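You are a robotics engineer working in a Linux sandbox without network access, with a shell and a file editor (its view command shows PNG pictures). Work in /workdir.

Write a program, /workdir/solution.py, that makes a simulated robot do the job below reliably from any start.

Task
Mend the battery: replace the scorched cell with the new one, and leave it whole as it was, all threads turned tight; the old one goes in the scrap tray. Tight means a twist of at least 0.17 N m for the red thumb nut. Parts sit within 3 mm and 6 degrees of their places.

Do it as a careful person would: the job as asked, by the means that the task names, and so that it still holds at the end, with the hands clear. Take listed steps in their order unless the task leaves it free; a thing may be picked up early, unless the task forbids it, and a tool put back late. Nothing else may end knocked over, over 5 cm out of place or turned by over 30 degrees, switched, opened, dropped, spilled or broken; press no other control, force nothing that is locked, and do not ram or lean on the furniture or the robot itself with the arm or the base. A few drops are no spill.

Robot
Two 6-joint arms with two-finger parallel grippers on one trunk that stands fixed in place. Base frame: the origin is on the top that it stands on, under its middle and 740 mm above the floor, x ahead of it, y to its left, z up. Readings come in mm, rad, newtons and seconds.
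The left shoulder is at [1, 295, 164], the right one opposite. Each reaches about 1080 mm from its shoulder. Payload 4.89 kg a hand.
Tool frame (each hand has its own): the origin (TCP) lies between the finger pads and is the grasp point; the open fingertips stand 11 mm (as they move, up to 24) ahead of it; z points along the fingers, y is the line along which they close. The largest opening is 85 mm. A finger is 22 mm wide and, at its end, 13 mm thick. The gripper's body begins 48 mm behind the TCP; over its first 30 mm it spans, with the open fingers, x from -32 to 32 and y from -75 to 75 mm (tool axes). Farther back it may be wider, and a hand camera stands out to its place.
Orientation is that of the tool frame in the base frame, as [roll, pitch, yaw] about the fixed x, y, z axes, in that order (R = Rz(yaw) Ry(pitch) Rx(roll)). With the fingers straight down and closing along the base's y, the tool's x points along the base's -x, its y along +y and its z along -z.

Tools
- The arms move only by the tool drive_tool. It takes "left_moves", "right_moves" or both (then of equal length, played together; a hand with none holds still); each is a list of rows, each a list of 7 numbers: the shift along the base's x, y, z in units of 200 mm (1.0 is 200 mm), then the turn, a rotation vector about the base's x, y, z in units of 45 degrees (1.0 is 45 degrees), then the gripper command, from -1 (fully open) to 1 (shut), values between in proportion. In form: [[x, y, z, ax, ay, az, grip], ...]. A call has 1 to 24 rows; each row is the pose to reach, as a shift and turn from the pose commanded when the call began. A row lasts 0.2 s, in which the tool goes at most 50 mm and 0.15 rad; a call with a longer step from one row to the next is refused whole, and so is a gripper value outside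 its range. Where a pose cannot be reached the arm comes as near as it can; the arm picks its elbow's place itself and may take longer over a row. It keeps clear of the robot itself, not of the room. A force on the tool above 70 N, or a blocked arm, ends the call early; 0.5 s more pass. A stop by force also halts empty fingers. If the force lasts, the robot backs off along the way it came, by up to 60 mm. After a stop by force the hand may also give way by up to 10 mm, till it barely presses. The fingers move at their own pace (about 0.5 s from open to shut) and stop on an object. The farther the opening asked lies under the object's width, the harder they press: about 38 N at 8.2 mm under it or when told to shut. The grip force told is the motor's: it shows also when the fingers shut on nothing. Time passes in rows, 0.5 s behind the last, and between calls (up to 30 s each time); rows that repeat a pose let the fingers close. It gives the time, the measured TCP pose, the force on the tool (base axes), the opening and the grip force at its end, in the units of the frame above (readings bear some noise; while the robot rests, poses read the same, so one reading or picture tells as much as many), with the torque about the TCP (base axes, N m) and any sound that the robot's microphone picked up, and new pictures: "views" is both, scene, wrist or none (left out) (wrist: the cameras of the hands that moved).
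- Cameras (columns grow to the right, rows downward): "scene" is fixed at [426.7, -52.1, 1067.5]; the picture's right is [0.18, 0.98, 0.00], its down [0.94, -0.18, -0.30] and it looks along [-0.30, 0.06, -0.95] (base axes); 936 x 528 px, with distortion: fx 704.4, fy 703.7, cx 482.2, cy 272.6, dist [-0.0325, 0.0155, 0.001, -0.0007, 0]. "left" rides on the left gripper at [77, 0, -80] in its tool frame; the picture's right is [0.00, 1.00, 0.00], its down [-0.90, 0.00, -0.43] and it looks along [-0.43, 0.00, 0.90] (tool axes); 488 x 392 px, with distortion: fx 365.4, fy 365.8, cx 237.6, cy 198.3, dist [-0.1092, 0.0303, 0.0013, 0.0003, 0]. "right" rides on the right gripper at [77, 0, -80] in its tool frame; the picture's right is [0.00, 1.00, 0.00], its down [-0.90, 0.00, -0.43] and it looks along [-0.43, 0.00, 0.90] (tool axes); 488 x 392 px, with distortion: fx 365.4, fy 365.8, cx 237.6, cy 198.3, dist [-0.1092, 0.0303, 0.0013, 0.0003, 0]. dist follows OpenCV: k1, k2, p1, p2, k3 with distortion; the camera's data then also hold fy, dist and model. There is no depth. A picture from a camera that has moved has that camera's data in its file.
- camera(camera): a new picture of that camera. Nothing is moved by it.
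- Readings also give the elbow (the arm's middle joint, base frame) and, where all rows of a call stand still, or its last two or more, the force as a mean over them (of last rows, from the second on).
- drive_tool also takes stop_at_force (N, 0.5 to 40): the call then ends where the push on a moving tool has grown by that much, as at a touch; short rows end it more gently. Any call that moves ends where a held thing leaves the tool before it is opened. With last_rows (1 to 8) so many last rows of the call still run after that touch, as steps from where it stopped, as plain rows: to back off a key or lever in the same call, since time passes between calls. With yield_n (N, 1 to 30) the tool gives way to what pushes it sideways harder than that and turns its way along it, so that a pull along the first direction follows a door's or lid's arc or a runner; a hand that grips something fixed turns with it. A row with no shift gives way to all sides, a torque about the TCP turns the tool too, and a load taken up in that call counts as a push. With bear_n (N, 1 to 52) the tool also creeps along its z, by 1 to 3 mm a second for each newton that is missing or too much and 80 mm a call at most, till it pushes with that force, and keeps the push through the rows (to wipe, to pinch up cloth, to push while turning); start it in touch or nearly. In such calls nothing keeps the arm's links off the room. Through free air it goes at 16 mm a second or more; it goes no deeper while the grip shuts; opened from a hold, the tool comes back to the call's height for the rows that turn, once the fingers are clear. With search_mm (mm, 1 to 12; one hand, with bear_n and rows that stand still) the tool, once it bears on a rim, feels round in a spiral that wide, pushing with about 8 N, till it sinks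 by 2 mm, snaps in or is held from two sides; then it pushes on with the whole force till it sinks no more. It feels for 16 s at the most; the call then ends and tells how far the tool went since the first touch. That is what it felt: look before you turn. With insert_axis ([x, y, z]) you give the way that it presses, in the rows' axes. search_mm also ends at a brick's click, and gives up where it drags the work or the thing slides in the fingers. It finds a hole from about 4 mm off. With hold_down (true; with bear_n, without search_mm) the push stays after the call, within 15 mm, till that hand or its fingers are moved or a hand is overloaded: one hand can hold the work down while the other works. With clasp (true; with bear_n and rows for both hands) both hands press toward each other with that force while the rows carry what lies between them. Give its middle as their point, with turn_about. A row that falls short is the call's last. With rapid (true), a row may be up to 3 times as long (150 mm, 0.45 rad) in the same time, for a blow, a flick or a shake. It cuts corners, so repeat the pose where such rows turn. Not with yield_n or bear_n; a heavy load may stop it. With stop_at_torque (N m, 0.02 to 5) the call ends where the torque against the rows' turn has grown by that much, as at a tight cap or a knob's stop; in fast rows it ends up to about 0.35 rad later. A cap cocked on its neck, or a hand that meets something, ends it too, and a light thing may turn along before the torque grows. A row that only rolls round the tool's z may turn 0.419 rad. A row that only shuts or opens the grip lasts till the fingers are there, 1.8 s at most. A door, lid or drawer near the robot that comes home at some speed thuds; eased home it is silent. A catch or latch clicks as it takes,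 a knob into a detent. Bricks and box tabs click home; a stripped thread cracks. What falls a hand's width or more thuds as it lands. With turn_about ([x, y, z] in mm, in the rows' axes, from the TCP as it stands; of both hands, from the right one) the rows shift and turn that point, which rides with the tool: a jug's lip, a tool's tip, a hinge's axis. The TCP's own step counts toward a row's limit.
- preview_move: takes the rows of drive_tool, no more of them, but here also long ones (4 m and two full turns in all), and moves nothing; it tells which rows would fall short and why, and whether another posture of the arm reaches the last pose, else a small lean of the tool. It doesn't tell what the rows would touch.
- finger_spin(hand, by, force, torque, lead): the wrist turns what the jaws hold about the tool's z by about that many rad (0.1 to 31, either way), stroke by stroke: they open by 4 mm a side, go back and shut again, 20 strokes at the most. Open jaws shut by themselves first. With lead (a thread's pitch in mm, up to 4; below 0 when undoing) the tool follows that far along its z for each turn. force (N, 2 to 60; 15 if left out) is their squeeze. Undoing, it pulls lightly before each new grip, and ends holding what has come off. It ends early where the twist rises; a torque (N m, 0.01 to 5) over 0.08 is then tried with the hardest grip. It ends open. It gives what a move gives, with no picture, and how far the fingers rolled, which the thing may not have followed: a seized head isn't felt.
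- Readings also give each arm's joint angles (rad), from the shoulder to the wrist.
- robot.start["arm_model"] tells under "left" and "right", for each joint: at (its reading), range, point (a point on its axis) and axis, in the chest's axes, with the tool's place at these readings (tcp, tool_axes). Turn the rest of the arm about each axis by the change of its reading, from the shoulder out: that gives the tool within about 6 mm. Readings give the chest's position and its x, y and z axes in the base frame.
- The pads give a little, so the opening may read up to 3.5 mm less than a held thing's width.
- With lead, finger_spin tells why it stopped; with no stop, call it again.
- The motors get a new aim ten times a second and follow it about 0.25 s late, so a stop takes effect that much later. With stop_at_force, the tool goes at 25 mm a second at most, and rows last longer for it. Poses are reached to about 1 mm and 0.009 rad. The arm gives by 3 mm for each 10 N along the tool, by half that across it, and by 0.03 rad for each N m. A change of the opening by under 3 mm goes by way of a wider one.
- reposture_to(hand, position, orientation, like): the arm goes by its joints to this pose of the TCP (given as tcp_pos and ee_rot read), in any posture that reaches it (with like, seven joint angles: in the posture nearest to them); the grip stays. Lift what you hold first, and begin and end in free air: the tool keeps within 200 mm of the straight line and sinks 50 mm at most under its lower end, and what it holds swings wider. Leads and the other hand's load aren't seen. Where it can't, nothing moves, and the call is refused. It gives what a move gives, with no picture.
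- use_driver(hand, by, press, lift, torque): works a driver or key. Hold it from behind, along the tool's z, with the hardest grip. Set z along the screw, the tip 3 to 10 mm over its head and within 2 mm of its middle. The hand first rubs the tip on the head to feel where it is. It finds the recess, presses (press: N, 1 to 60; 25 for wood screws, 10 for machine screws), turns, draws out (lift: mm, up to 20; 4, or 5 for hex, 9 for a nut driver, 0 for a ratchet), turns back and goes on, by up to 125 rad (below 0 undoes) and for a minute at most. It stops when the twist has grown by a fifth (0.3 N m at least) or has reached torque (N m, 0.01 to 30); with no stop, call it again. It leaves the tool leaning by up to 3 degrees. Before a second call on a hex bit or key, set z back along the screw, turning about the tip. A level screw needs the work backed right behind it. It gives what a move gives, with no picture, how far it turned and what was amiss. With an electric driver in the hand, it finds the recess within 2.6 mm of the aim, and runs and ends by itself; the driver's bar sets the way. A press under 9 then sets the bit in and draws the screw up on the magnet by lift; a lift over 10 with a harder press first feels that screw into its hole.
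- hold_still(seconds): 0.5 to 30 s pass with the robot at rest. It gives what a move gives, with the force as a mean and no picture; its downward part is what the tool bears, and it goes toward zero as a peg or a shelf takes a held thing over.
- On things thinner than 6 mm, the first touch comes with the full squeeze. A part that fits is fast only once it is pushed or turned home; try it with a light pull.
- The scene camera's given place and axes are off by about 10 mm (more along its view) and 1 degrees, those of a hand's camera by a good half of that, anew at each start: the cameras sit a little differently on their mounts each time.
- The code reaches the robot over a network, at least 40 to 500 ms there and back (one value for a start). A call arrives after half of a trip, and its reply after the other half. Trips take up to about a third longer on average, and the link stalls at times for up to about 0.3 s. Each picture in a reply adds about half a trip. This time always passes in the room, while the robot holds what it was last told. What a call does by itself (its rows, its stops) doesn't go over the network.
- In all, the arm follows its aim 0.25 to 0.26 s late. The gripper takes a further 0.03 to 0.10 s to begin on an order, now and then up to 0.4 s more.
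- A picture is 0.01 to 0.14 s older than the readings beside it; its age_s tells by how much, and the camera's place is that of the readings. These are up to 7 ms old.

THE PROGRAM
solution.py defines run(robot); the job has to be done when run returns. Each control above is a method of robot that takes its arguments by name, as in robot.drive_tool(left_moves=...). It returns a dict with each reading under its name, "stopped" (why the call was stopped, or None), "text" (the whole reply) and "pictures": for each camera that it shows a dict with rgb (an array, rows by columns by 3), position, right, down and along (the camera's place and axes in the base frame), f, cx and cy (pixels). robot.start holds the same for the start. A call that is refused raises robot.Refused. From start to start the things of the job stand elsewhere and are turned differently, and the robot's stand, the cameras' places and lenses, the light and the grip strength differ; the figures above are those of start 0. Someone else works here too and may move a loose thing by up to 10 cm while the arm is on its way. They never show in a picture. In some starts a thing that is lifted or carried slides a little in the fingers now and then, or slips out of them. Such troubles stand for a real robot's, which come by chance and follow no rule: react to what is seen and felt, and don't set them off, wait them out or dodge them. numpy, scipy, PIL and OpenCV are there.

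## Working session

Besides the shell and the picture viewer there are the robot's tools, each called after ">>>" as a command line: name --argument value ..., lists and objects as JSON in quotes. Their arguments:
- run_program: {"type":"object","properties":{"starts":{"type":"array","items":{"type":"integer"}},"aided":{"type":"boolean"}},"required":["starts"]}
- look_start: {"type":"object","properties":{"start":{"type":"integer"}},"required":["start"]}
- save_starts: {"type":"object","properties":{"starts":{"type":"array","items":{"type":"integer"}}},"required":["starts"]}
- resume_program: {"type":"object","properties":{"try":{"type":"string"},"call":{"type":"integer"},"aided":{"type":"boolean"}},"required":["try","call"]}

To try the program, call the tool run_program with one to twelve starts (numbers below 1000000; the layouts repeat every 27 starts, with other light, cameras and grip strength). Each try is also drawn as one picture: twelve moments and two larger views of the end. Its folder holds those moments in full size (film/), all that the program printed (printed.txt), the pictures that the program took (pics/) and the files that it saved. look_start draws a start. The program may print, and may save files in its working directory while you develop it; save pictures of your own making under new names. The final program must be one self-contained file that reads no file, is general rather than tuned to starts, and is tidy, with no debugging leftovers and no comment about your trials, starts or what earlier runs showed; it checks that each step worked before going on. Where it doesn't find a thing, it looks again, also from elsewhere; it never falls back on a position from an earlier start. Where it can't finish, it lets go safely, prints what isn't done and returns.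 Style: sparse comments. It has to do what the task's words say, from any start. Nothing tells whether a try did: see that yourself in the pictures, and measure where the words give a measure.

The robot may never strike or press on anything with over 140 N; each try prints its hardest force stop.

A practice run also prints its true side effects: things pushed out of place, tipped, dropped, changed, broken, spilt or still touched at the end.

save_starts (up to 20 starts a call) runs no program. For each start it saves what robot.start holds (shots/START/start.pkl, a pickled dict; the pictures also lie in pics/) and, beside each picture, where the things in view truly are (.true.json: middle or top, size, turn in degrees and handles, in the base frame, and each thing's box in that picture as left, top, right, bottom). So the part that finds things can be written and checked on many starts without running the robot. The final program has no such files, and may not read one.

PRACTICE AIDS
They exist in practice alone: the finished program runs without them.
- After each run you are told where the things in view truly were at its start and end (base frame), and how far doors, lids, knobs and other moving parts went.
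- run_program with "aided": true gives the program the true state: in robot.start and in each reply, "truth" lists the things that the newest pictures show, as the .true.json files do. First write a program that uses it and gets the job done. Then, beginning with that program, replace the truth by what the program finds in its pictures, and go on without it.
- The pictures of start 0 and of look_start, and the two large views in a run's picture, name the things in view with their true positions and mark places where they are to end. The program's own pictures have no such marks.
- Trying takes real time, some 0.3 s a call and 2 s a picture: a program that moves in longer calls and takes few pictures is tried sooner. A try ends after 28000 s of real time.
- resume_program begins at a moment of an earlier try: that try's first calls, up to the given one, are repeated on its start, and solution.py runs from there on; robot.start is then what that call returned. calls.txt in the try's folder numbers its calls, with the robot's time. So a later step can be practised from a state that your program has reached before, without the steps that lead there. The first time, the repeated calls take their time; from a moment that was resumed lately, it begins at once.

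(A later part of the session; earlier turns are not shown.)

```bash
cd /workdir && ls && wc -l src/* && cat build.sh && cat src/a_motion.py
```

```text
__pycache__
base.py
build.sh
dev.py
mont.py
pics
runs
shots
solution.py
src
start0
util.py
v
  224 src/a_motion.py
  213 src/b_vision.py
  266 src/c_scene.py
  263 src/d_hand.py
  371 src/e_job.py
   54 src/z_dev.py
 1391 total
#!/bin/bash
# build.sh [dev] [extra file]
cd /workdir; cat src/[a-y]_*.py > solution.py
if [ "$1" = dev ]; then cat src/z_dev.py >> solution.py; [ -n "$2" ] && cat $2 >> solution.py; fi
python3 -m py_compile solution.py && wc -l solution.py
"""Replace the scorched cell of the battery pack, with the right arm and its hand camera.

Lengths are in mm and angles in degrees, unless a name says otherwise.
"""
import copy
import functools
import itertools

import cv2
import numpy as np
from scipy.optimize import least_squares
from scipy.spatial.transform import Rotation as Rot

UP = np.array([0.0, 0.0, 1.0])
FLAT = np.array([1.0, 1.0, 0.0])
FLIP = Rot.from_euler("x", 180, degrees=True)
OPEN, SHUT = 85.0, 0.0
MAX_CALLS = 2500


class Trouble(Exception):
    """A step went wrong in a way that a new look and a new attempt may mend."""


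class GiveUp(Exception):
    """The job cannot be finished."""


def unit(v):
    return np.asarray(v, float) / max(np.linalg.norm(v), 1e-9)


def heading(deg):
    return np.array([np.cos(np.radians(deg)), np.sin(np.radians(deg)), 0.0])


def bearing(v):
    return np.degrees(np.arctan2(v[1], v[0]))


def about_z(deg):
    return Rot.from_euler("z", deg, degrees=True)


def tip_over(deg, toward):
    return Rot.from_rotvec(heading(toward + 90) * np.radians(deg))


def swing(a, b):
    """The shortest rotation that takes direction a to direction b."""
    axis = np.cross(a, b)
    return Rot.from_rotvec(unit(axis) * np.arctan2(np.linalg.norm(axis), np.dot(a, b)))


class Pose:
    def __init__(self, p=(0, 0, 0), r=None):
        self.p = np.array(p, float)
        self.r = Rot.identity() if r is None else r

    def __mul__(self, other):
        return Pose(self.p + self.r.apply(other.p), self.r * other.r)

    def inv(self):
        return Pose(-self.r.inv().apply(self.p), self.r.inv())

    def to_world(self, points):
        return np.asarray(points, float) @ self.r.as_matrix().T + self.p

    def to_local(self, points):
        return (np.asarray(points, float) - self.p) @ self.r.as_matrix()

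    def axis(self, i):
        return self.r.as_matrix()[:, i]

    def shifted(self, d):
        return Pose(self.p + d, self.r)

    def raised_to(self, z):
        return self.shifted(UP * max(z - self.p[2], 0))

    def spun(self, deg):
        return Pose(self.p, about_z(deg) * self.r)

    @property
    def yaw(self):
        return bearing(self.axis(0))


def hand_down(yaw, lean=0.0, toward=0.0):
    """Fingers down, the camera on the side `yaw`, the wrist leaning to the side `toward`."""
    return tip_over(lean, toward) * about_z(yaw) * FLIP


def lean_and_yaw(r):
    """In rad; the yaw is given on the branch that the wrist's last joint can follow."""
    lean = swing(UP, -r.apply(UP))
    yaw = Pose(r=lean.inv() * r).yaw
    return np.append(lean.as_rotvec(), np.radians((yaw + 300) % 360 - 300))


def hand_yaw(pose):
    return np.degrees(lean_and_yaw(pose.r)[3])


def between(a, b, f):
    v = (1 - f) * lean_and_yaw(a.r) + f * lean_and_yaw(b.r)
    return Pose((1 - f) * a.p + f * b.p, Rot.from_rotvec(v[:3]) * Rot.from_rotvec(UP * v[3]) * FLIP)


def tip_reach(gap):
    """How far the fingertips stand ahead of the TCP at this opening."""
    return float(np.interp(gap, [0, 17, 33, 50, 70, 85], [24.0, 24.4, 23.3, 21.0, 16.5, 11.0]))


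class Arm:
    def __init__(self, robot, hand):
        self.robot, self.hand = robot, hand
        self.reply = robot.start
        self.gap_aim = OPEN
        self.least_gap = None
        self.calls = 0
        self.base = np.array(robot.start["arm_model"][hand]["point"][0]) * FLAT

    def read(self, name):
        return np.array(self.reply[f"{self.hand}_{name}"], float)

    @property
    def pose(self):
        return Pose(self.read("tcp_pos"), Rot.from_euler("xyz", self.read("ee_rot")))

    @property
    def gap(self):
        return float(self.read("finger_gap"))

    def call(self, name, **args):
        self.calls += 1
        if self.calls > MAX_CALLS:
            raise GiveUp("too many attempts")
        try:
            reply = getattr(self.robot, name)(**args)
        except self.robot.Refused as refusal:
            raise Trouble(f"a move was refused: {refusal}") from None
        if f"{self.hand}_tcp_pos" in reply:
            self.reply = reply
        return reply

    def rows(self, steps):
        start, rows, last = self.pose, [], np.zeros(3)
        for pose, gap in steps:
            turn = (pose.r * start.r.inv()).as_rotvec()
            last = min(turn, turn - 2 * np.pi * unit(turn), key=lambda v: np.linalg.norm(v - last))
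            grip = np.clip(1 - 2 * gap / OPEN, -1, 1)
            rows.append([float(v) for v in (*(pose.p - start.p) / 200, *last / (np.pi / 4), grip)])
        return {f"{self.hand}_moves": rows}

    def play(self, steps, **options):
        """Run (pose, gap) rows. Tells whether a stop that was asked for ended them."""
        stopped = self.call("drive_tool", **self.rows(steps), **options)["stopped"]
        self.gap_aim = steps[-1][1]
        if self.least_gap and self.gap < self.least_gap:
            raise Trouble("the fingers have lost their hold")
        if stopped and not options:
            raise Trouble(stopped)
        return bool(stopped)

    def move(self, goal, gap=None, step=40.0, turn_step=8.0, **options):
        start, gap = self.pose, self.gap_aim if gap is None else gap
        turn = np.degrees(lean_and_yaw(goal.r) - lean_and_yaw(start.r))
        angle = np.linalg.norm(turn[:3]) + abs(turn[3])
        n = int(max(np.linalg.norm(goal.p - start.p) / step, angle / turn_step)) + 1
        shares = [0.4 / n, *(np.arange(1, n) / n), 1 - 0.4 / n, 1.0] if n > 1 else [1.0]
        steps = [(between(start, goal, f), gap) for f in shares]
        for i in range(0, len(steps), 20):
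            if self.play(steps[i:i + 20], **options):
                return True
        if np.linalg.norm(self.pose.p - goal.p) > 8:
            raise Trouble("a pose was not reached")
        return False

    def settle(self, goal):
        """Take out the small error with which a pose is reached."""
        for _ in range(3):
            if np.linalg.norm(goal.p - self.pose.p) < 0.6:
                break
            self.move(goal)

    def feel(self, rise, force=3.0, step=2.0):
        """Go up by `rise`, or down, until something resists; tells whether it did."""
        return self.move(self.pose.shifted(UP * rise), step=step, stop_at_force=force)

    def set_gap(self, gap):
        self.play([(self.pose, gap)])

    def weight(self):
        self.call("hold_still", seconds=1.0)
        return -self.read("contact_force")[2]

    def twist(self, readings):
        """The mean torque about the vertical, in N m."""
        torques = []
        for _ in range(readings):
            self.call("hold_still", seconds=0.5)
            torques.append(self.read("wrist_torque")[2])
        return float(np.mean(torques))

    def can_follow(self, poses):
        legs = zip([self.pose, *poses], poses)
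        steps = [(between(a, b, f), self.gap_aim) for a, b in legs for f in (1 / 3, 2 / 3, 1)]
        try:
            return "fall short" not in self.call("preview_move", **self.rows(steps))["text"]
        except Trouble:
            return False

    def turn_aside(self, direction):
        """Swing the arm about its base till the hand is in that direction, high over the table."""
        start = self.pose
        offset = (start.p - self.base) * FLAT
        sweep, radius = direction - bearing(offset), np.linalg.norm(offset)
        steps = []
        for f in np.linspace(0, 1, 25)[1:]:
            p = self.base + heading(bearing(offset) + sweep * f) * (radius + (560 - radius) * f)
            p[2] = start.p[2] + (420 - start.p[2]) * min(1, 3 * f)
            steps.append((Pose(p, about_z(sweep * f) * start.r), OPEN))
        self.play(steps)
```

```bash
cd /workdir && cat src/b_vision.py
```

```text
class Solid:
    """A prism with rounded upright edges, placed by its middle; full rounding makes a cylinder."""

    def __init__(self, size, corner, pose):
        self.size, self.corner, self.pose = size, corner, pose
        arc = np.array([heading(a)[:2] for a in np.linspace(0, 90, 9 if corner else 1)])
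        quarter = size[:2] / 2 - corner + corner * arc
        rim = np.vstack([quarter * s for s in itertools.product((1, -1), repeat=2)])
        self.shape = np.vstack([np.c_[rim, np.full(len(rim), z / 2)] for z in (size[2], -size[2])])

    def at(self, pose):
        moved = copy.copy(self)
        moved.pose = pose * self.pose
        return moved

    @property
    def corners(self):
        return self.pose.to_world(self.shape)

    def distance(self, points):
        q = np.abs(self.pose.to_local(points)) - self.size / 2 + self.corner * FLAT
        flat = np.linalg.norm(np.maximum(q[:, :2], 0), axis=1) + np.minimum(q[:, :2].max(1), 0) - self.corner
        return np.where((flat > 0) & (q[:, 2] > 0), np.hypot(flat, q[:, 2]), np.maximum(flat, q[:, 2]))

    def surface(self, spacing):
        axes = [np.linspace(-s / 2, s / 2, int(s / spacing) + 2) for s in self.size]
        grid = self.pose.to_world(list(itertools.product(*axes)))
        return np.vstack([grid[np.abs(self.distance(grid)) < 0.1], self.corners])


def block(x, y, z, corner=0.0):
    """The solid that spans the given (from, to) ranges."""
    spans = np.array([x, y, z], float)
    return Solid(np.abs(spans[:, 1] - spans[:, 0]), corner, Pose(spans.mean(1)))


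def rod(diameter, z, x=0.0, y=0.0):
    r = diameter / 2
    return block((x - r, x + r), (y - r, y + r), z, r)


def placed(solids, pose):
    return [solid.at(pose) for solid in solids]


def corners(solids):
    return np.vstack([solid.corners for solid in solids])


def fingers(gap):
    tip, inner = tip_reach(gap), gap / 2
    return [part for s in (1, -1) for part in (
        block((-11, 11), (s * inner, s * (inner + 13)), (tip - 50, tip)),
        block((-16, 16), (s * inner, s * min(inner + 36, 75)), (-50, tip - 50)))]


# Hue from and to, least saturation, least and greatest brightness.
COLOURS = {"red": (-25, 5, 0.42, 0.10, 2.0), "orange": (7, 30, 0.50, 0.22, 2.0),
           "green": (105, 172, 0.24, 0.08, 2.0), "blue": (188, 215, 0.33, 0.15, 2.0),
           "brown": (6, 32, 0.42, 0.06, 0.42)}


class Eye:
    """The hand camera's colour cast and its place in the tool frame, at first as given."""

    def __init__(self, picture, tool):
        pixels = picture["rgb"].reshape(-1, 3).astype(float)
        top = pixels.max(1)
        grey = np.median(pixels[(top > 50) & (pixels.min(1) > 0.6 * top)], axis=0)
        self.gains = grey.mean() / grey / 255
        axes = np.array([picture[name] for name in ("right", "down", "along")]).T
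        self.mount = tool.inv() * Pose(picture["position"], Rot.from_matrix(axes))


class View:
    """One undistorted picture of the hand camera."""

    def __init__(self, eye, picture, tool, gap):
        self.eye, self.tool = eye, tool
        self.focal = np.array([picture["f"], picture.get("fy", picture["f"])])
        self.centre = np.array([picture["cx"], picture["cy"]])
        lens = np.vstack([np.c_[np.diag(self.focal), self.centre], [0, 0, 1]])
        dist = np.array(picture.get("dist", np.zeros(5)), float)
        rgb = cv2.undistort((picture["rgb"] * eye.gains).astype(np.float32), lens, dist)
        hsv = cv2.cvtColor(cv2.GaussianBlur(rgb, (0, 0), 0.7), cv2.COLOR_RGB2HSV)
        hue, self.saturation, self.value = cv2.split(hsv)
        # Gloss pales red and orange and lowers their hue alike; this takes that out.
        self.hue = (hue + 60) % 360 - 60 - 20 * (self.saturation - 0.5)
        frame = cv2.undistort(np.ones(hue.shape, np.uint8), lens, dist)
        self.open = cv2.erode(frame, np.ones((5, 5)), borderValue=0) > 0
        self.open &= ~self.cover(placed(fingers(gap), tool), grow=4)

    @property
    def camera(self):
        return self.tool * self.eye.mount

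    def project(self, points):
        local = self.camera.to_local(points)
        return local[:, :2] / np.maximum(local[:, 2:], 5.0) * self.focal + self.centre

    def on_level(self, pixels, z):
        """Where the rays through these pixels meet the height z."""
        camera = self.camera
        rays = camera.r.apply(np.c_[(pixels - self.centre) / self.focal, np.ones(len(pixels))])
        return camera.p + rays * (z - camera.p[2]) / np.minimum(rays[:, 2:], -0.05)

    def pixels_per_mm(self, point):
        return self.focal[0] / np.linalg.norm(point - self.camera.p)

    def cover(self, solids, grow=0):
        canvas = np.zeros(self.hue.shape, np.uint8)
        for solid in solids:
            hull = cv2.convexHull(np.round(self.project(solid.corners) * 8).astype(np.int32))
            cv2.fillConvexPoly(canvas, hull, 1, shift=3)
        return cv2.dilate(canvas, disc(grow)) > 0

    def seen_share(self, solids, visible):
        """How much of the solids' outline lies in the visible part of the picture."""
        outline = cv2.convexHull(self.project(corners(solids)).astype(np.float32))
        return visible[self.cover(solids)].sum() / cv2.contourArea(outline)

    def mask(self, colour):
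        first, last, saturation, dim, bright = COLOURS[colour]
        return ((self.hue > first) & (self.hue < last) & (self.saturation > saturation)
                & (self.value > dim) & (self.value < bright) & self.open)

    def share(self, colour, solids):
        """How much of the solids' visible outline the colour fills."""
        area = self.cover(solids) & self.open
        return (self.mask(colour) & area).sum() / max(area.sum(), 1)

    def bare(self, points):
        """Which of these points on the table show nothing but the table."""
        value = cv2.medianBlur(self.value, 5)
        grey = (cv2.medianBlur(self.saturation, 5) < 0.2) & self.open
        grey &= np.abs(value / np.median(value[self.open]) - 1) < 0.5
        u, v = np.round(self.project(points)).astype(int).T
        return grey[np.clip(v, 0, grey.shape[0] - 1), np.clip(u, 0, grey.shape[1] - 1)]

    def patches(self, colour, bridge=0.0, hidden=()):
        """The patches of a colour, joined over gaps of up to `bridge` pixels."""
        visible = self.open & ~self.cover(hidden, grow=3)
        mask = cv2.morphologyEx((self.mask(colour) & visible).astype(np.uint8), cv2.MORPH_OPEN, disc(1))
        count, labels = cv2.connectedComponents(cv2.dilate(mask, disc(bridge / 2)))
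        regions = [(labels == i) & (mask > 0) for i in range(1, count)]
        found = [Patch(self, region, visible) for region in regions if region.sum() >= 60]
        return [patch for patch in found if len(patch.edge) >= 12]


def disc(radius):
    return cv2.getStructuringElement(cv2.MORPH_ELLIPSE, (2 * int(radius) + 1,) * 2)


def outside(points, cloud):
    """Signed distance of the points from the convex hull of the cloud."""
    hull = cloud[cv2.convexHull(cloud.astype(np.float32), returnPoints=False)[:, 0]].astype(float)
    side = np.roll(hull, -1, axis=0) - hull
    normal = side[:, ::-1] * [1, -1] / np.maximum(np.linalg.norm(side, axis=1, keepdims=True), 1e-9)
    return (points @ normal.T - (hull * normal).sum(1)).max(1)


class Patch:
    """A region of one colour in a view, with those points of its outer edge that nothing hides."""

    def __init__(self, view, region, visible):
        self.view, self.visible = view, visible
        contours = cv2.findContours(region.astype(np.uint8), cv2.RETR_EXTERNAL, cv2.CHAIN_APPROX_NONE)[0]
        edge = np.vstack(contours)[:, 0]
        self.hull = cv2.convexHull(edge)[:, 0]
        self.region = (cv2.fillConvexPoly(np.zeros(region.shape, np.uint8), self.hull, 1) > 0) & visible
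        free = cv2.erode(visible.astype(np.uint8), disc(2))[edge[:, 1], edge[:, 0]] > 0
        edge = edge[free & (outside(edge, self.hull) > -2.0)]
        self.edge = edge[::len(edge) // 150 + 1]

    def misfit(self, cloud):
        return outside(self.edge, self.view.project(cloud)) + 0.5

    def overlap(self, solids):
        model = self.view.cover(solids) & self.visible
        return (model & self.region).sum() / max((model | self.region).sum(), 1)


def nudged(pose, change, axes=Rot.identity()):
    """The pose shifted by change[:3] and turned by change[3:], along and about the axes."""
    return Pose(pose.p + axes.apply(change[:3]), Rot.from_rotvec(axes.apply(np.radians(change[3:]))) * pose.r)


def solve(misfits, slack):
    """The changes that bring the misfits to zero, each held back by its slack."""
    slack = np.array(slack, float)
    free = slack > 0

    def spread(x):
        change = np.zeros(len(slack))
        change[free] = x
        return change

    return spread(least_squares(lambda x: np.append(misfits(spread(x)), x / slack[free]), np.zeros(free.sum()),
                                loss="soft_l1", max_nfev=30, ftol=1e-4, xtol=1e-4).x)


def fit(solids, pose, patches, slack, axes=Rot.identity()):
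    """Move the solids from `pose` till their outline meets the patches. Gives the pose and its error."""
    cloud = corners(solids)

    def misfits(change):
        moved = nudged(pose, change, axes).to_world(cloud)
        return np.concatenate([patch.misfit(moved) for patch in patches])

    best = nudged(pose, solve(misfits, slack), axes)
    return best, max(np.abs(p.misfit(best.to_world(cloud))).mean() / p.view.pixels_per_mm(best.p) for p in patches)
```

```bash
cd /workdir && cat src/c_scene.py
```

```text
# The pack in its own frame: the origin is on the table under its middle, x points to its front.
PLATE = block((-75, 75), (-100, 100), (0, 6))
HOLDER = block((-50, 50), (-74, 74), (6, 28))
CELL_BANK = block((-34, 34), (-58, 58), (28, 78))
LID_SEAT = Pose([0, 0, 80.5])
NUT_SEATS = [Pose([0, y, 95]) for y in (-40, 40)]
CELL_SEATS = [Pose([x, y, 44.5]) for x in (24, -24) for y in (-48, -24, 0, 24, 48)]
STUDS = [rod(d, z, y=seat.p[1]) for seat in NUT_SEATS for d, z in ((10, (28, 77)), (6, (77, 101)))]
LID_LABEL = block((22, 34), (-45, 45), (3, 3.5))
CELL = rod(18, (-32.5, 32.5))
CELL_TOP, CELL_RING, CELL_BAND = rod(18, (24, 32.5)), rod(13, (32, 32.5)), rod(18, (17, 25))
TRUNK = [rod(44, (0, 900)), rod(92, (0, 60)), block((-30, 55), (-26, 26), (60, 116))]
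ON_SIDE = tip_over(90, 0)
GRID = 5.0


class Thing:
    """A loose part. `lies` are the ways it can rest, with its long side along x."""

    def __init__(self, name, colour, solids, lies, width=0.0, body=None):
        self.name, self.colour, self.solids, self.lies, self.width = name, colour, solids, lies, width
        self.body = body or solids
        self.round = solids[0].size[0] == 2 * solids[0].corner
        self.pose = None

    def rest_height(self, r):
        return -r.apply(corners(self.solids))[:, 2].min()

    @property
    def upright(self):
        return self.pose.axis(2)[2] > 0.85

    def slack(self, pose, height):
        spins = not (self.round and abs(pose.axis(2)[2]) > 0.99)
        return [30, 30, height, 0, 0, 30 * spins]


def make_nut():
    lies = [Rot.identity(), about_z(90) * ON_SIDE, about_z(-90) * ON_SIDE]
    return Thing("nut", "red", [rod(24, (-5, 5)), rod(13, (-11, -5))], lies, 24.5)


def make_cell(name, colour):
    return Thing(name, colour, [CELL], [Rot.identity(), ON_SIDE], 18)


def make_lid():
    solids = [block((-42, 42), (-66, 66), (-3.5, 3.5), 4.5), block((-7, 7), (-15, 15), (3.5, 23.5))]
    return Thing("lid", "orange", solids, [about_z(90)], 14)


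def make_tray():
    walls = [wall for s in (1, -1) for wall in (block((s * 44, s * 50), (-65, 65), (-15, 15)),
                                                block((-50, 50), (s * 59, s * 65), (-15, 15)))]
    body = [block((-50, 50), (-65, 65), (-15, -11)), *walls]
    return Thing("scrap tray", "red", [block((-48, 48), (-63, 63), (-15, 15), 12)], [about_z(90)], body=body)


def make_stand():
    foot = block((-28, 28), (-28, 28), (0, 5))
    return Thing("stand", "blue", [foot], [Rot.identity()], body=[foot, rod(40, (5, 22))])


@functools.lru_cache
def hand_points(gap):
    half = min(gap / 2 + 45, 75)
    body = [block((-32, 32), (-half, half), (-150, -48)), block((30, 100), (-25, 25), (-135, -68)), rod(90, (-240, -150))]
    return np.vstack([part.surface(3) for part in fingers(gap)[::2]] + [part.surface(6) for part in fingers(gap)[1::2]]
                     + [part.surface(12) for part in body])


def wrist_points(tool, base):
    """Points along the right wrist's links, or None if the wrist would be too near the arm's base."""
    centre = tool.p - 242 * tool.axis(2)
    radius = np.linalg.norm((centre - base) * FLAT)
    if radius < 200:
        return None
    side = heading(bearing(centre - base) - np.degrees(np.arcsin(133 / radius)) + 90)
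    bend = centre - 100 * unit(np.cross(tool.axis(2), side))
    return np.vstack([np.linspace(centre, bend, 4), np.linspace(bend, bend - 133 * side, 4)])


class Scene:
    """What is known of the table, and how things are found in views."""

    def __init__(self):
        self.pack = None
        self.nuts = [make_nut(), make_nut()]
        self.lid, self.tray, self.stand = make_lid(), make_tray(), make_stand()
        self.old, self.new = make_cell("scorched cell", "brown"), make_cell("new cell", "green")
        self.things = [*self.nuts, self.lid, self.tray, self.stand, self.old, self.new]
        self.sound_seats = CELL_SEATS
        self.plus_up = True
        self.kept_for_lid = []
        x, y = np.meshgrid(np.arange(0, 480, GRID), np.arange(-400, 400, GRID), indexing="ij")
        self.grid = np.dstack([x, y, 0 * x])
        self.bare = np.zeros(x.shape, bool)

    def others(self, thing):
        return [other for other in self.things if other is not thing and other.pose]

    def obstacles(self, but=None):
        solids = TRUNK + [solid for other in self.others(but) for solid in placed(other.body, other.pose)]
        if self.pack:
            solids += placed([PLATE, HOLDER, *STUDS, *(CELL.at(seat) for seat in self.sound_seats)], self.pack)
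        return solids

    def over_pack(self, point, margin=0.0):
        return HOLDER.distance([self.pack.to_local(point) * FLAT + 10 * UP])[0] < margin

    def floor_under(self, thing):
        plumb = np.linspace(thing.pose.p, thing.pose.p * FLAT, 400)
        inside = np.any([solid.distance(plumb) < 0 for solid in self.obstacles(thing) if solid.size[0] > 15], axis=0)
        return plumb[inside, 2].max(initial=0.0)

    def note_bare(self, view):
        self.bare |= view.bare(self.grid.reshape(-1, 3)).reshape(self.bare.shape)

    def free_spots(self, thing, r, near, base):
        """Roomy places on the bare table for the thing turned by r, the best first."""
        free = self.bare.astype(np.uint8)
        origin = self.grid[0, 0, :2]
        for solid in self.obstacles(thing) + ([] if thing is self.lid else self.kept_for_lid):
            outline = np.round((solid.corners[:, :2] - origin)[:, ::-1] / GRID).astype(np.int32)
            cv2.fillConvexPoly(free, cv2.convexHull(outline), 0)
        room = cv2.distanceTransform(np.pad(free, 20), cv2.DIST_L2, 5) * GRID
        footprint = np.unique(np.round(r.apply(thing.solids[0].surface(15))[:, :2] / GRID).astype(int), axis=0)
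        i, j = np.nonzero(free)
        margin = room[i[:, None] + 20 + footprint[:, 0], j[:, None] + 20 + footprint[:, 1]].min(1)
        spots = self.grid[i, j] + UP * thing.rest_height(r)
        good = ((margin >= 10) & (np.linalg.norm(spots - base, axis=1) > 285)
                & (np.linalg.norm(spots, axis=1) > 160) & (spots[:, 1] < 170))
        cost = np.linalg.norm((spots - near) * FLAT, axis=1) - 12 * np.minimum(margin, 35 if thing.round else 20)
        chosen = []
        for spot in spots[good][np.argsort(cost[good])]:
            if len(chosen) < 5 and all(np.linalg.norm(spot - other) > 45 for other in chosen):
                chosen.append(spot)
        return [Pose(spot, r) for spot in chosen]

    def patches(self, thing, view, held=None):
        hidden = [solid for other in self.others(thing) if other.colour == thing.colour or other is held
                  for solid in placed(other.solids, other.pose)]
        if self.pack and thing in (self.new, self.stand):
            hidden.append((CELL_BANK if thing is self.new else HOLDER).at(self.pack))
        near = thing.pose.p if thing.pose else view.camera.p * FLAT + 50 * UP
        return view.patches(thing.colour, 11 * view.pixels_per_mm(near) * (thing in (self.old, self.new)), hidden)

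    def guesses(self, thing, patch):
        for floor, r in itertools.product((0, 28, 80) if self.pack else (77,), thing.lies):
            z = floor + thing.rest_height(r)
            outline = patch.view.on_level(patch.hull, z)[:, :2].astype(np.float32)
            middle, size, angle = cv2.minAreaRect(outline)
            pose = Pose([*middle, z], about_z(angle + 90 * (size[1] > size[0])) * r)
            if not floor or not self.pack or self.over_pack(pose.p, 10):
                yield pose
        if thing.pose:
            yield thing.pose

    def in_work_area(self, point):
        return -110 < point[0] < 480 and abs(point[1] - (self.pack.p[1] if self.pack else 0)) < 430

    def sight(self, thing, view, held=None, least=0.6):
        """The best (overlap, pose, patch) of the thing in the view, or None."""
        found = []
        for patch in self.patches(thing, view, held):
            for guess in self.guesses(thing, patch):
                if self.in_work_area(guess.p) and patch.overlap(placed(thing.solids, guess)) > 0.3:
                    pose, _ = fit(thing.solids, guess, [patch], thing.slack(guess, 0))
                    solids = placed(thing.solids, pose)
                    seen = view.seen_share(solids, patch.visible)
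                    if seen > 0.35 and self.in_work_area(pose.p):
                        found.append((patch.overlap(solids) - 0.2 * max(1 - seen, 0), pose, patch))
        return max((item for item in found if item[0] > least), key=lambda item: item[0], default=None)

    def locate(self, thing, sightings):
        """Fit the thing to sightings from several places. Tells whether they agree."""
        patches = [patch for _, _, patch in sightings]
        fits = [fit(thing.solids, pose, patches, thing.slack(pose, 30)) for _, pose, _ in sightings]
        pose, error = min(fits, key=lambda item: item[1])
        askew, askew_error = fit(thing.solids, pose, patches, [30] * 6)
        if askew_error < 0.6 * error - 0.1:
            pose, error = askew, askew_error
        if error > 1.8 or min(patch.overlap(placed(thing.solids, pose)) for patch in patches) < 0.65:
            return False
        thing.pose = pose
        self.tell_ends(thing, [patch.view for patch in patches])
        sunk = self.floor_under(thing) + thing.rest_height(thing.pose.r) - thing.pose.p[2]
        if abs(sunk) < 2.5:
            thing.pose, _ = fit(thing.solids, thing.pose.shifted(UP * sunk), patches, thing.slack(pose, 0))
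        return True

    def refit(self, thing, view, slack, axes=Rot.identity(), held=None):
        """The thing's pose in the view if it is about where it is thought to be, else None."""
        solids = placed(thing.solids, thing.pose)
        patch = max(self.patches(thing, view, held), key=lambda patch: patch.overlap(solids), default=None)
        if patch and patch.overlap(solids) > 0.2:
            pose, _ = fit(thing.solids, thing.pose, [patch], slack, axes)
            if patch.overlap(placed(thing.solids, pose)) > 0.6:
                return pose
        return None

    def tell_ends(self, thing, views):
        """Settle what the outline leaves open: the lid's front, a cell's poles, a nut's collar."""
        def share(colour, part, pose):
            return np.mean([view.share(colour, [part.at(pose)]) for view in views])

        pose = thing.pose
        if thing is self.lid:
            thing.pose = min(pose, pose * Pose(r=about_z(180)), key=lambda p: share("orange", LID_LABEL, p))
        elif thing in self.nuts and abs(pose.axis(2)[2]) > 0.85:
            on_collar = pose.p[2] - self.floor_under(thing) > 8 or self.over_pack(pose.p)
            if on_collar != thing.upright:
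                thing.pose = pose * Pose(r=FLIP)
        elif thing is self.new:
            low, high = sorted([pose, pose * Pose(r=FLIP)], key=lambda p: p.axis(2)[2])
            if high.axis(2)[2] > 0.85:
                plus = high if share("red", CELL_RING, high) > 0.15 else low
            else:
                plus = min(low, high, key=lambda p: share("green", CELL_BAND, p))
            thing.pose = plus if self.plus_up else plus * Pose(r=FLIP)

    def calibrate(self, eye, views):
        """Find the closed pack and the camera's true place together."""
        parts = [(self.lid, LID_SEAT), *zip(self.nuts, NUT_SEATS)]
        pack = Pose(self.lid.pose.p * FLAT, about_z(self.lid.pose.yaw))
        for count in (1, len(parts)):
            seen, mount = [], eye.mount
            for view, (thing, seat) in itertools.product(views, parts[:count]):
                solids = placed(thing.solids, pack * seat)
                for patch in view.patches(thing.colour):
                    if patch.overlap(solids) > 0.55:
                        seen.append((patch, seat.to_world(corners(thing.solids))))
            if len(seen) < 2 * count:
                raise Trouble("the pack was not seen well")

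            def misfits(change):
                eye.mount = mount * nudged(Pose(), change[:6])
                moved = nudged(pack, change[6:])
                return np.concatenate([patch.misfit(moved.to_world(cloud)) for patch, cloud in seen])

            change = solve(misfits, [8, 8, 8, 1, 1, 1, 30, 30, 0, 0, 0, 10])
            error = np.median(np.abs(misfits(change)))
            pack = nudged(pack, change[6:])
        if error > 1.5:
            raise Trouble("the views of the pack disagree")
        self.lid.pose = pack * LID_SEAT
        self.tell_ends(self.lid, views)
        self.pack = self.lid.pose * LID_SEAT.inv()
        for thing, seat in parts:
            thing.pose = self.pack * seat

    def pick_out_scorched(self, views):
        """Find the scorched cell in the open pack, and which pole it has up. Gives its seat."""
        def share(colour, part, seat):
            return np.mean([view.share(colour, [part.at(self.pack * seat)]) for view in views])

        green = sorted((share("green", CELL_TOP, seat), i) for i, seat in enumerate(CELL_SEATS))
        seat = CELL_SEATS[green[0][1]]
        if green[0][0] > 0.5 * green[1][0] or share("brown", CELL, seat) < 0.08:
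            raise Trouble("no scorched cell stands out")
        self.plus_up = share("red", CELL_RING, seat) > 0.15
        self.sound_seats = [other for other in CELL_SEATS if other is not seat]
        self.old.pose = self.pack * seat
        return seat
```

```bash
cd /workdir && cat src/d_hand.py
```

```text
TRAVEL_FLOOR = 118.0
HUB = np.array([230.0, -20.0, 0.0])
LEFT_AHEAD, LEFT_OUT = -29.0, 39.0
YAWS = np.arange(-255, 1, 15)
LOOKOUTS = [Pose(p, hand_down(yaw)) for p, yaw in (
    ((260, -150, 330), 0), ((260, 150, 330), 0), ((130, 130, 280), -20), ((70, -170, 280), -20),
    ((120, -160, 260), -100), ((220, 10, 280), -180), ((220, 170, 260), -90), ((220, -130, 260), -250))]


class Hand:
    """The right hand: it looks for things, picks them up and puts them down."""

    def __init__(self, robot):
        self.arm, self.left = Arm(robot, "right"), Arm(robot, "left")
        self.left_side = None
        self.scene = Scene()
        self.eye = self.held = self.hold = self.doubted = None

    def park_left(self, side):
        if side != self.left_side:
            self.left.reply = self.arm.reply
            self.left.turn_aside(side)
            self.left_side = side

    def shift_left(self):
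        self.travel([Pose(HUB + 250 * UP, hand_down(-90))])
        self.park_left(LEFT_OUT if self.left_side == LEFT_AHEAD else LEFT_AHEAD)

    def look(self):
        picture = self.arm.call("camera", camera="right")["pictures"]["right"]
        self.eye = self.eye or Eye(picture, self.arm.pose)
        if self.held:
            self.held.pose = self.arm.pose * self.hold
        return View(self.eye, picture, self.arm.pose, self.arm.gap)

    def clearance(self, tool, gap, obstacles):
        wrist = wrist_points(tool, self.arm.base)
        if wrist is None:
            return -1.0
        points = tool.to_world(hand_points(gap))
        low = points[points[:, 2] < max(135, points[:, 2].min() + 1)]
        room = [points[:, 2].min(), points[:, 0].min() + 110, wrist[:, 2].min() - 75]
        for solid in obstacles:
            room += [solid.distance(points).min()] if solid in TRUNK else [
                solid.distance(low).min(), solid.distance(wrist).min() - 70]
        return min(room)

    def route(self, goal):
        """Poses that lead up, round the trunk and over the goal, or None."""
        start, points = self.arm.pose, hand_points(20)[::5]
        if self.held:
            points = np.vstack([points, self.hold.to_world(corners(self.held.solids))])
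        hang = max(-between(start, goal, f).r.apply(points)[:, 2].min() for f in np.linspace(0, 1, 5))
        ends = [pose.raised_to(TRAVEL_FLOOR + hang) for pose in (start, goal)]
        in_front = [pose.shifted([max(190 - pose.p[0], 0), 0, 0]) for pose in ends]
        at_hub = [Pose(HUB + UP * (pose.p[2] + 40), pose.r) for pose in ends]
        for via in ([], in_front, at_hub):
            poses = [ends[0], *via, ends[1]]
            swept = np.vstack([between(a, b, f).to_world(points)
                               for a, b in zip(poses, poses[1:]) for f in np.linspace(0, 1, 12)])
            if TRUNK[0].distance(swept).min() > 6 and self.arm.can_follow([*poses, goal]):
                return poses
        return None

    def choose(self, goals, gap, but=None):
        """The first goal that is clear and within reach, with the route to it."""
        obstacles = self.scene.obstacles(but or self.held)
        clear = (goal for goal in goals
                 if all(self.clearance(goal.shifted(UP * h), gap, obstacles) > 1 for h in (0, 20, 45)))
        for goal in itertools.islice(clear, 40):
            route = self.route(goal)
            if route:
                return goal, route
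        return None, []

    def travel(self, goals, gap=OPEN, but=None):
        """Go over the first goal that will do, and give it."""
        goal, route = self.choose(goals, gap, but)
        for pose in route:
            keep = self.held or pose is route[0]
            turn = (pose.r * self.arm.pose.r.inv()).magnitude()
            if np.linalg.norm(pose.p - self.arm.pose.p) > 2 or turn > 0.03 or not (keep or gap == self.arm.gap_aim):
                self.arm.move(pose, None if keep else gap)
        return goal

    def vantages(self, thing, used):
        """Poses to look at the thing from, away from the camera places used, the best first."""
        point = thing.pose.p
        height = max(point[2] + 85, 200 if thing is self.scene.tray else 145)
        poses = [Pose(point * FLAT + unit((HUB - point) * FLAT) * aside + UP * (height + 0.6 * aside), hand_down(yaw))
                 for aside in (0, 50, 100) for yaw in YAWS[1::2]]
        obstacles = self.scene.obstacles(thing)
        marks = thing.pose.to_world(thing.solids[0].shape[::9] * 0.7)

        def cost(pose):
            camera = pose * self.eye.mount
            rays = np.linspace(marks, camera.p, 25)[2:]
            blocked = np.any([solid.distance(rays.reshape(-1, 3)) < 1 for solid in obstacles], axis=0)
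            off_axis = np.degrees(np.arccos(unit(camera.to_local(point))[2]))
            return (300 * blocked.reshape(rays.shape[:2]).any(0).mean() + 5 * max(off_axis - 12, 0) + pose.p[2]
                    + 0.25 * abs(hand_yaw(pose) - hand_yaw(self.arm.pose)))

        fresh = [pose for pose in poses if all(np.linalg.norm((pose * self.eye.mount).p - p) > 60 for p in used)]
        return sorted(fresh, key=cost)

    def measure(self, thing):
        """Look closely, from two sides, where the thing is thought to be. Tells whether it is about there."""
        sightings, used = [], []
        while len(used) < 4 and len(used) - len(sightings) < 2 and self.travel(self.vantages(thing, used)):
            view = self.look()
            used.append(view.camera.p)
            sighting = self.scene.sight(thing, view, self.held)
            if sighting:
                thing.pose = sighting[1]
                sightings.append(sighting)
                if len(sightings) > 1 and self.scene.locate(thing, sightings[-2:]):
                    return True
        return False

    def find(self, thing):
        if thing.pose and self.measure(thing):
            return
        for _ in range(2):
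            for lookout in LOOKOUTS:
                thing.pose = None
                sighting = self.travel([lookout]) and self.scene.sight(thing, self.look(), self.held, 0.5)
                if sighting:
                    thing.pose = sighting[1]
                    if self.measure(thing):
                        return
            self.shift_left()
        thing.pose = None
        raise Trouble(f"the {thing.name} was not found")

    def confirm(self, thing):
        """Make sure at the last moment that nobody has moved the thing since it was measured."""
        if self.doubted is not None and np.linalg.norm(self.doubted - thing.pose.p) < 3:
            return
        view = self.look()
        if view.seen_share(placed(thing.solids, thing.pose), view.open) > 0.4:
            pose = self.scene.refit(thing, view, thing.slack(thing.pose, 0), held=self.held)
            if not pose or np.linalg.norm(pose.p - thing.pose.p) > (8 if thing is self.scene.tray else 3.5):
                self.doubted = thing.pose.p
                raise Trouble(f"the {thing.name} is not where it was")

    def reach_round(self, thing, grasps, gaps, confirm=True):
        """Bring the open fingers round the thing with the first grasp that will do, and give it."""
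        for gap in gaps:
            grasp = self.travel(grasps, gap, thing)
            if grasp:
                rise = corners(placed(thing.solids, thing.pose))[:, 2].max() + 8 - grasp.to_world(hand_points(gap))[:, 2].min()
                above = grasp.shifted(UP * rise)
                self.arm.move(above)
                self.arm.settle(above)
                if confirm:
                    self.confirm(thing)
                if not self.arm.move(grasp, step=4, stop_at_force=5):
                    self.arm.settle(grasp)
                elif self.arm.pose.p[2] > grasp.p[2] + 2.5:
                    raise Trouble(f"the fingers met something at the {thing.name}")
                return grasp
        return None

    def grip(self, thing):
        self.arm.set_gap(SHUT)
        if abs(self.arm.gap - thing.width) > 4:
            self.arm.set_gap(max(self.arm.gap, thing.width) + 8)
            raise Trouble(f"the fingers missed the {thing.name}")

    def draw_up(self, thing, hold, rise):
        """Lift the gripped thing gently; if it does not come, put it back. Tells whether it came."""
        start = self.arm.pose
        stuck = self.arm.feel(4, force=2.0, step=0.8) or self.arm.weight() > 2.2
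        if stuck or self.arm.feel(rise - 4, force=4.0, step=4.0):
            self.arm.move(start, step=2, stop_at_force=10)
            return False
        self.held, self.hold, self.arm.least_gap = thing, hold, thing.width - 6
        return True

    def pick(self, thing, grasps, gaps=None, rise=8.0, confirm=True):
        """Tells whether any of the grasps would do."""
        gaps = gaps or (thing.width + 16, thing.width + 9)
        grasp = self.reach_round(thing, grasps, gaps, confirm)
        if grasp:
            self.grip(thing)
            if not self.draw_up(thing, grasp.inv() * thing.pose, rise):
                self.arm.set_gap(gaps[-1])
                raise Trouble(f"the {thing.name} is stuck")
        return bool(grasp)

    def check_hold(self):
        """See how the held thing sits between the pads."""
        view = self.look()
        self.scene.refit(self.held, view, [3, 0, 3, 0, 3, 0], view.tool.r)

    def carry_over(self, targets, gap):
        """Bring the held thing over the first target that will do, and give the tool's pose for it."""
        goal = self.travel((target * self.hold.inv() for target in targets), gap)
        if not goal:
            raise Trouble(f"no way to put the {self.held.name} down")
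        target = goal * self.hold
        self.check_hold()
        return target * self.hold.inv()

    def release(self, gap):
        self.held.pose = self.arm.pose * self.hold
        self.held = self.arm.least_gap = None
        self.arm.set_gap(gap)

    def lower(self, goal, gap):
        self.arm.move(goal.shifted(UP * 14))
        if not self.arm.feel(-22, force=2.5) or self.arm.pose.p[2] > goal.p[2] + 10:
            raise Trouble(f"the {self.held.name} did not come to rest where expected")
        self.release(gap)

    def set_down(self, r=None, spins=(0, 45, -45, 90, -90, 135, -135, 180)):
        """Put the held thing on the bare table, turned by r and by one of the spins."""
        thing, now = self.held, self.arm.pose * self.hold
        r = r or swing(now.axis(2), UP if now.axis(2)[2] > 0.5 else now.axis(2) * FLAT) * now.r
        near = (now.p + self.scene.pack.p) / 2
        spots = (spot for spin in spins for spot in self.scene.free_spots(thing, about_z(spin) * r, near, self.arm.base))
        self.lower(self.carry_over(spots, thing.width + 14), thing.width + 14)

    def standing(self, seat, yaw):
        """The pose of the held round thing upright on the seat, with the hand at this yaw."""
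        now = self.arm.pose * self.hold
        return Pose(seat.p, about_z(yaw - hand_yaw(self.arm.pose)) * swing(now.axis(2), UP) * now.r)

    def insert(self, targets, depth, gap):
        """Feel the held thing down over the last `depth` onto its seat, and let go."""
        for _ in range(3):
            goal = self.carry_over(targets, gap)
            above = goal.shifted(UP * (depth + 6))
            if not self.arm.move(above, step=5, stop_at_force=3):
                self.arm.settle(above)
                self.arm.feel(-depth - 11)
                if self.arm.pose.p[2] > goal.p[2] + 2.5:
                    self.arm.play([(self.arm.pose, SHUT)] * 2, bear_n=8, search_mm=5)
                if self.arm.pose.p[2] < goal.p[2] + 0.4 * depth:
                    return self.release(gap)
            self.back_off()
        raise Trouble(f"the {self.held.name} does not go into its place")

    def back_off(self):
        """Rise out of any contact; what is held fast is let go."""
        if self.arm.feel(28, force=5.0, step=4.0) and self.held:
            self.release(self.held.width + 9)
            raise Trouble("the held part is caught")

    def recover(self):
        """Get the hand empty and free."""
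        if self.held:
            thing, self.arm.least_gap = self.held, None
            self.arm.set_gap(SHUT)
            if self.arm.gap < thing.width - 6:
                self.held, thing.pose = None, Pose(self.arm.pose.p * FLAT + 10 * UP)
            else:
                self.arm.least_gap = thing.width - 6
        self.back_off()
        if self.held:
            self.set_down()
```

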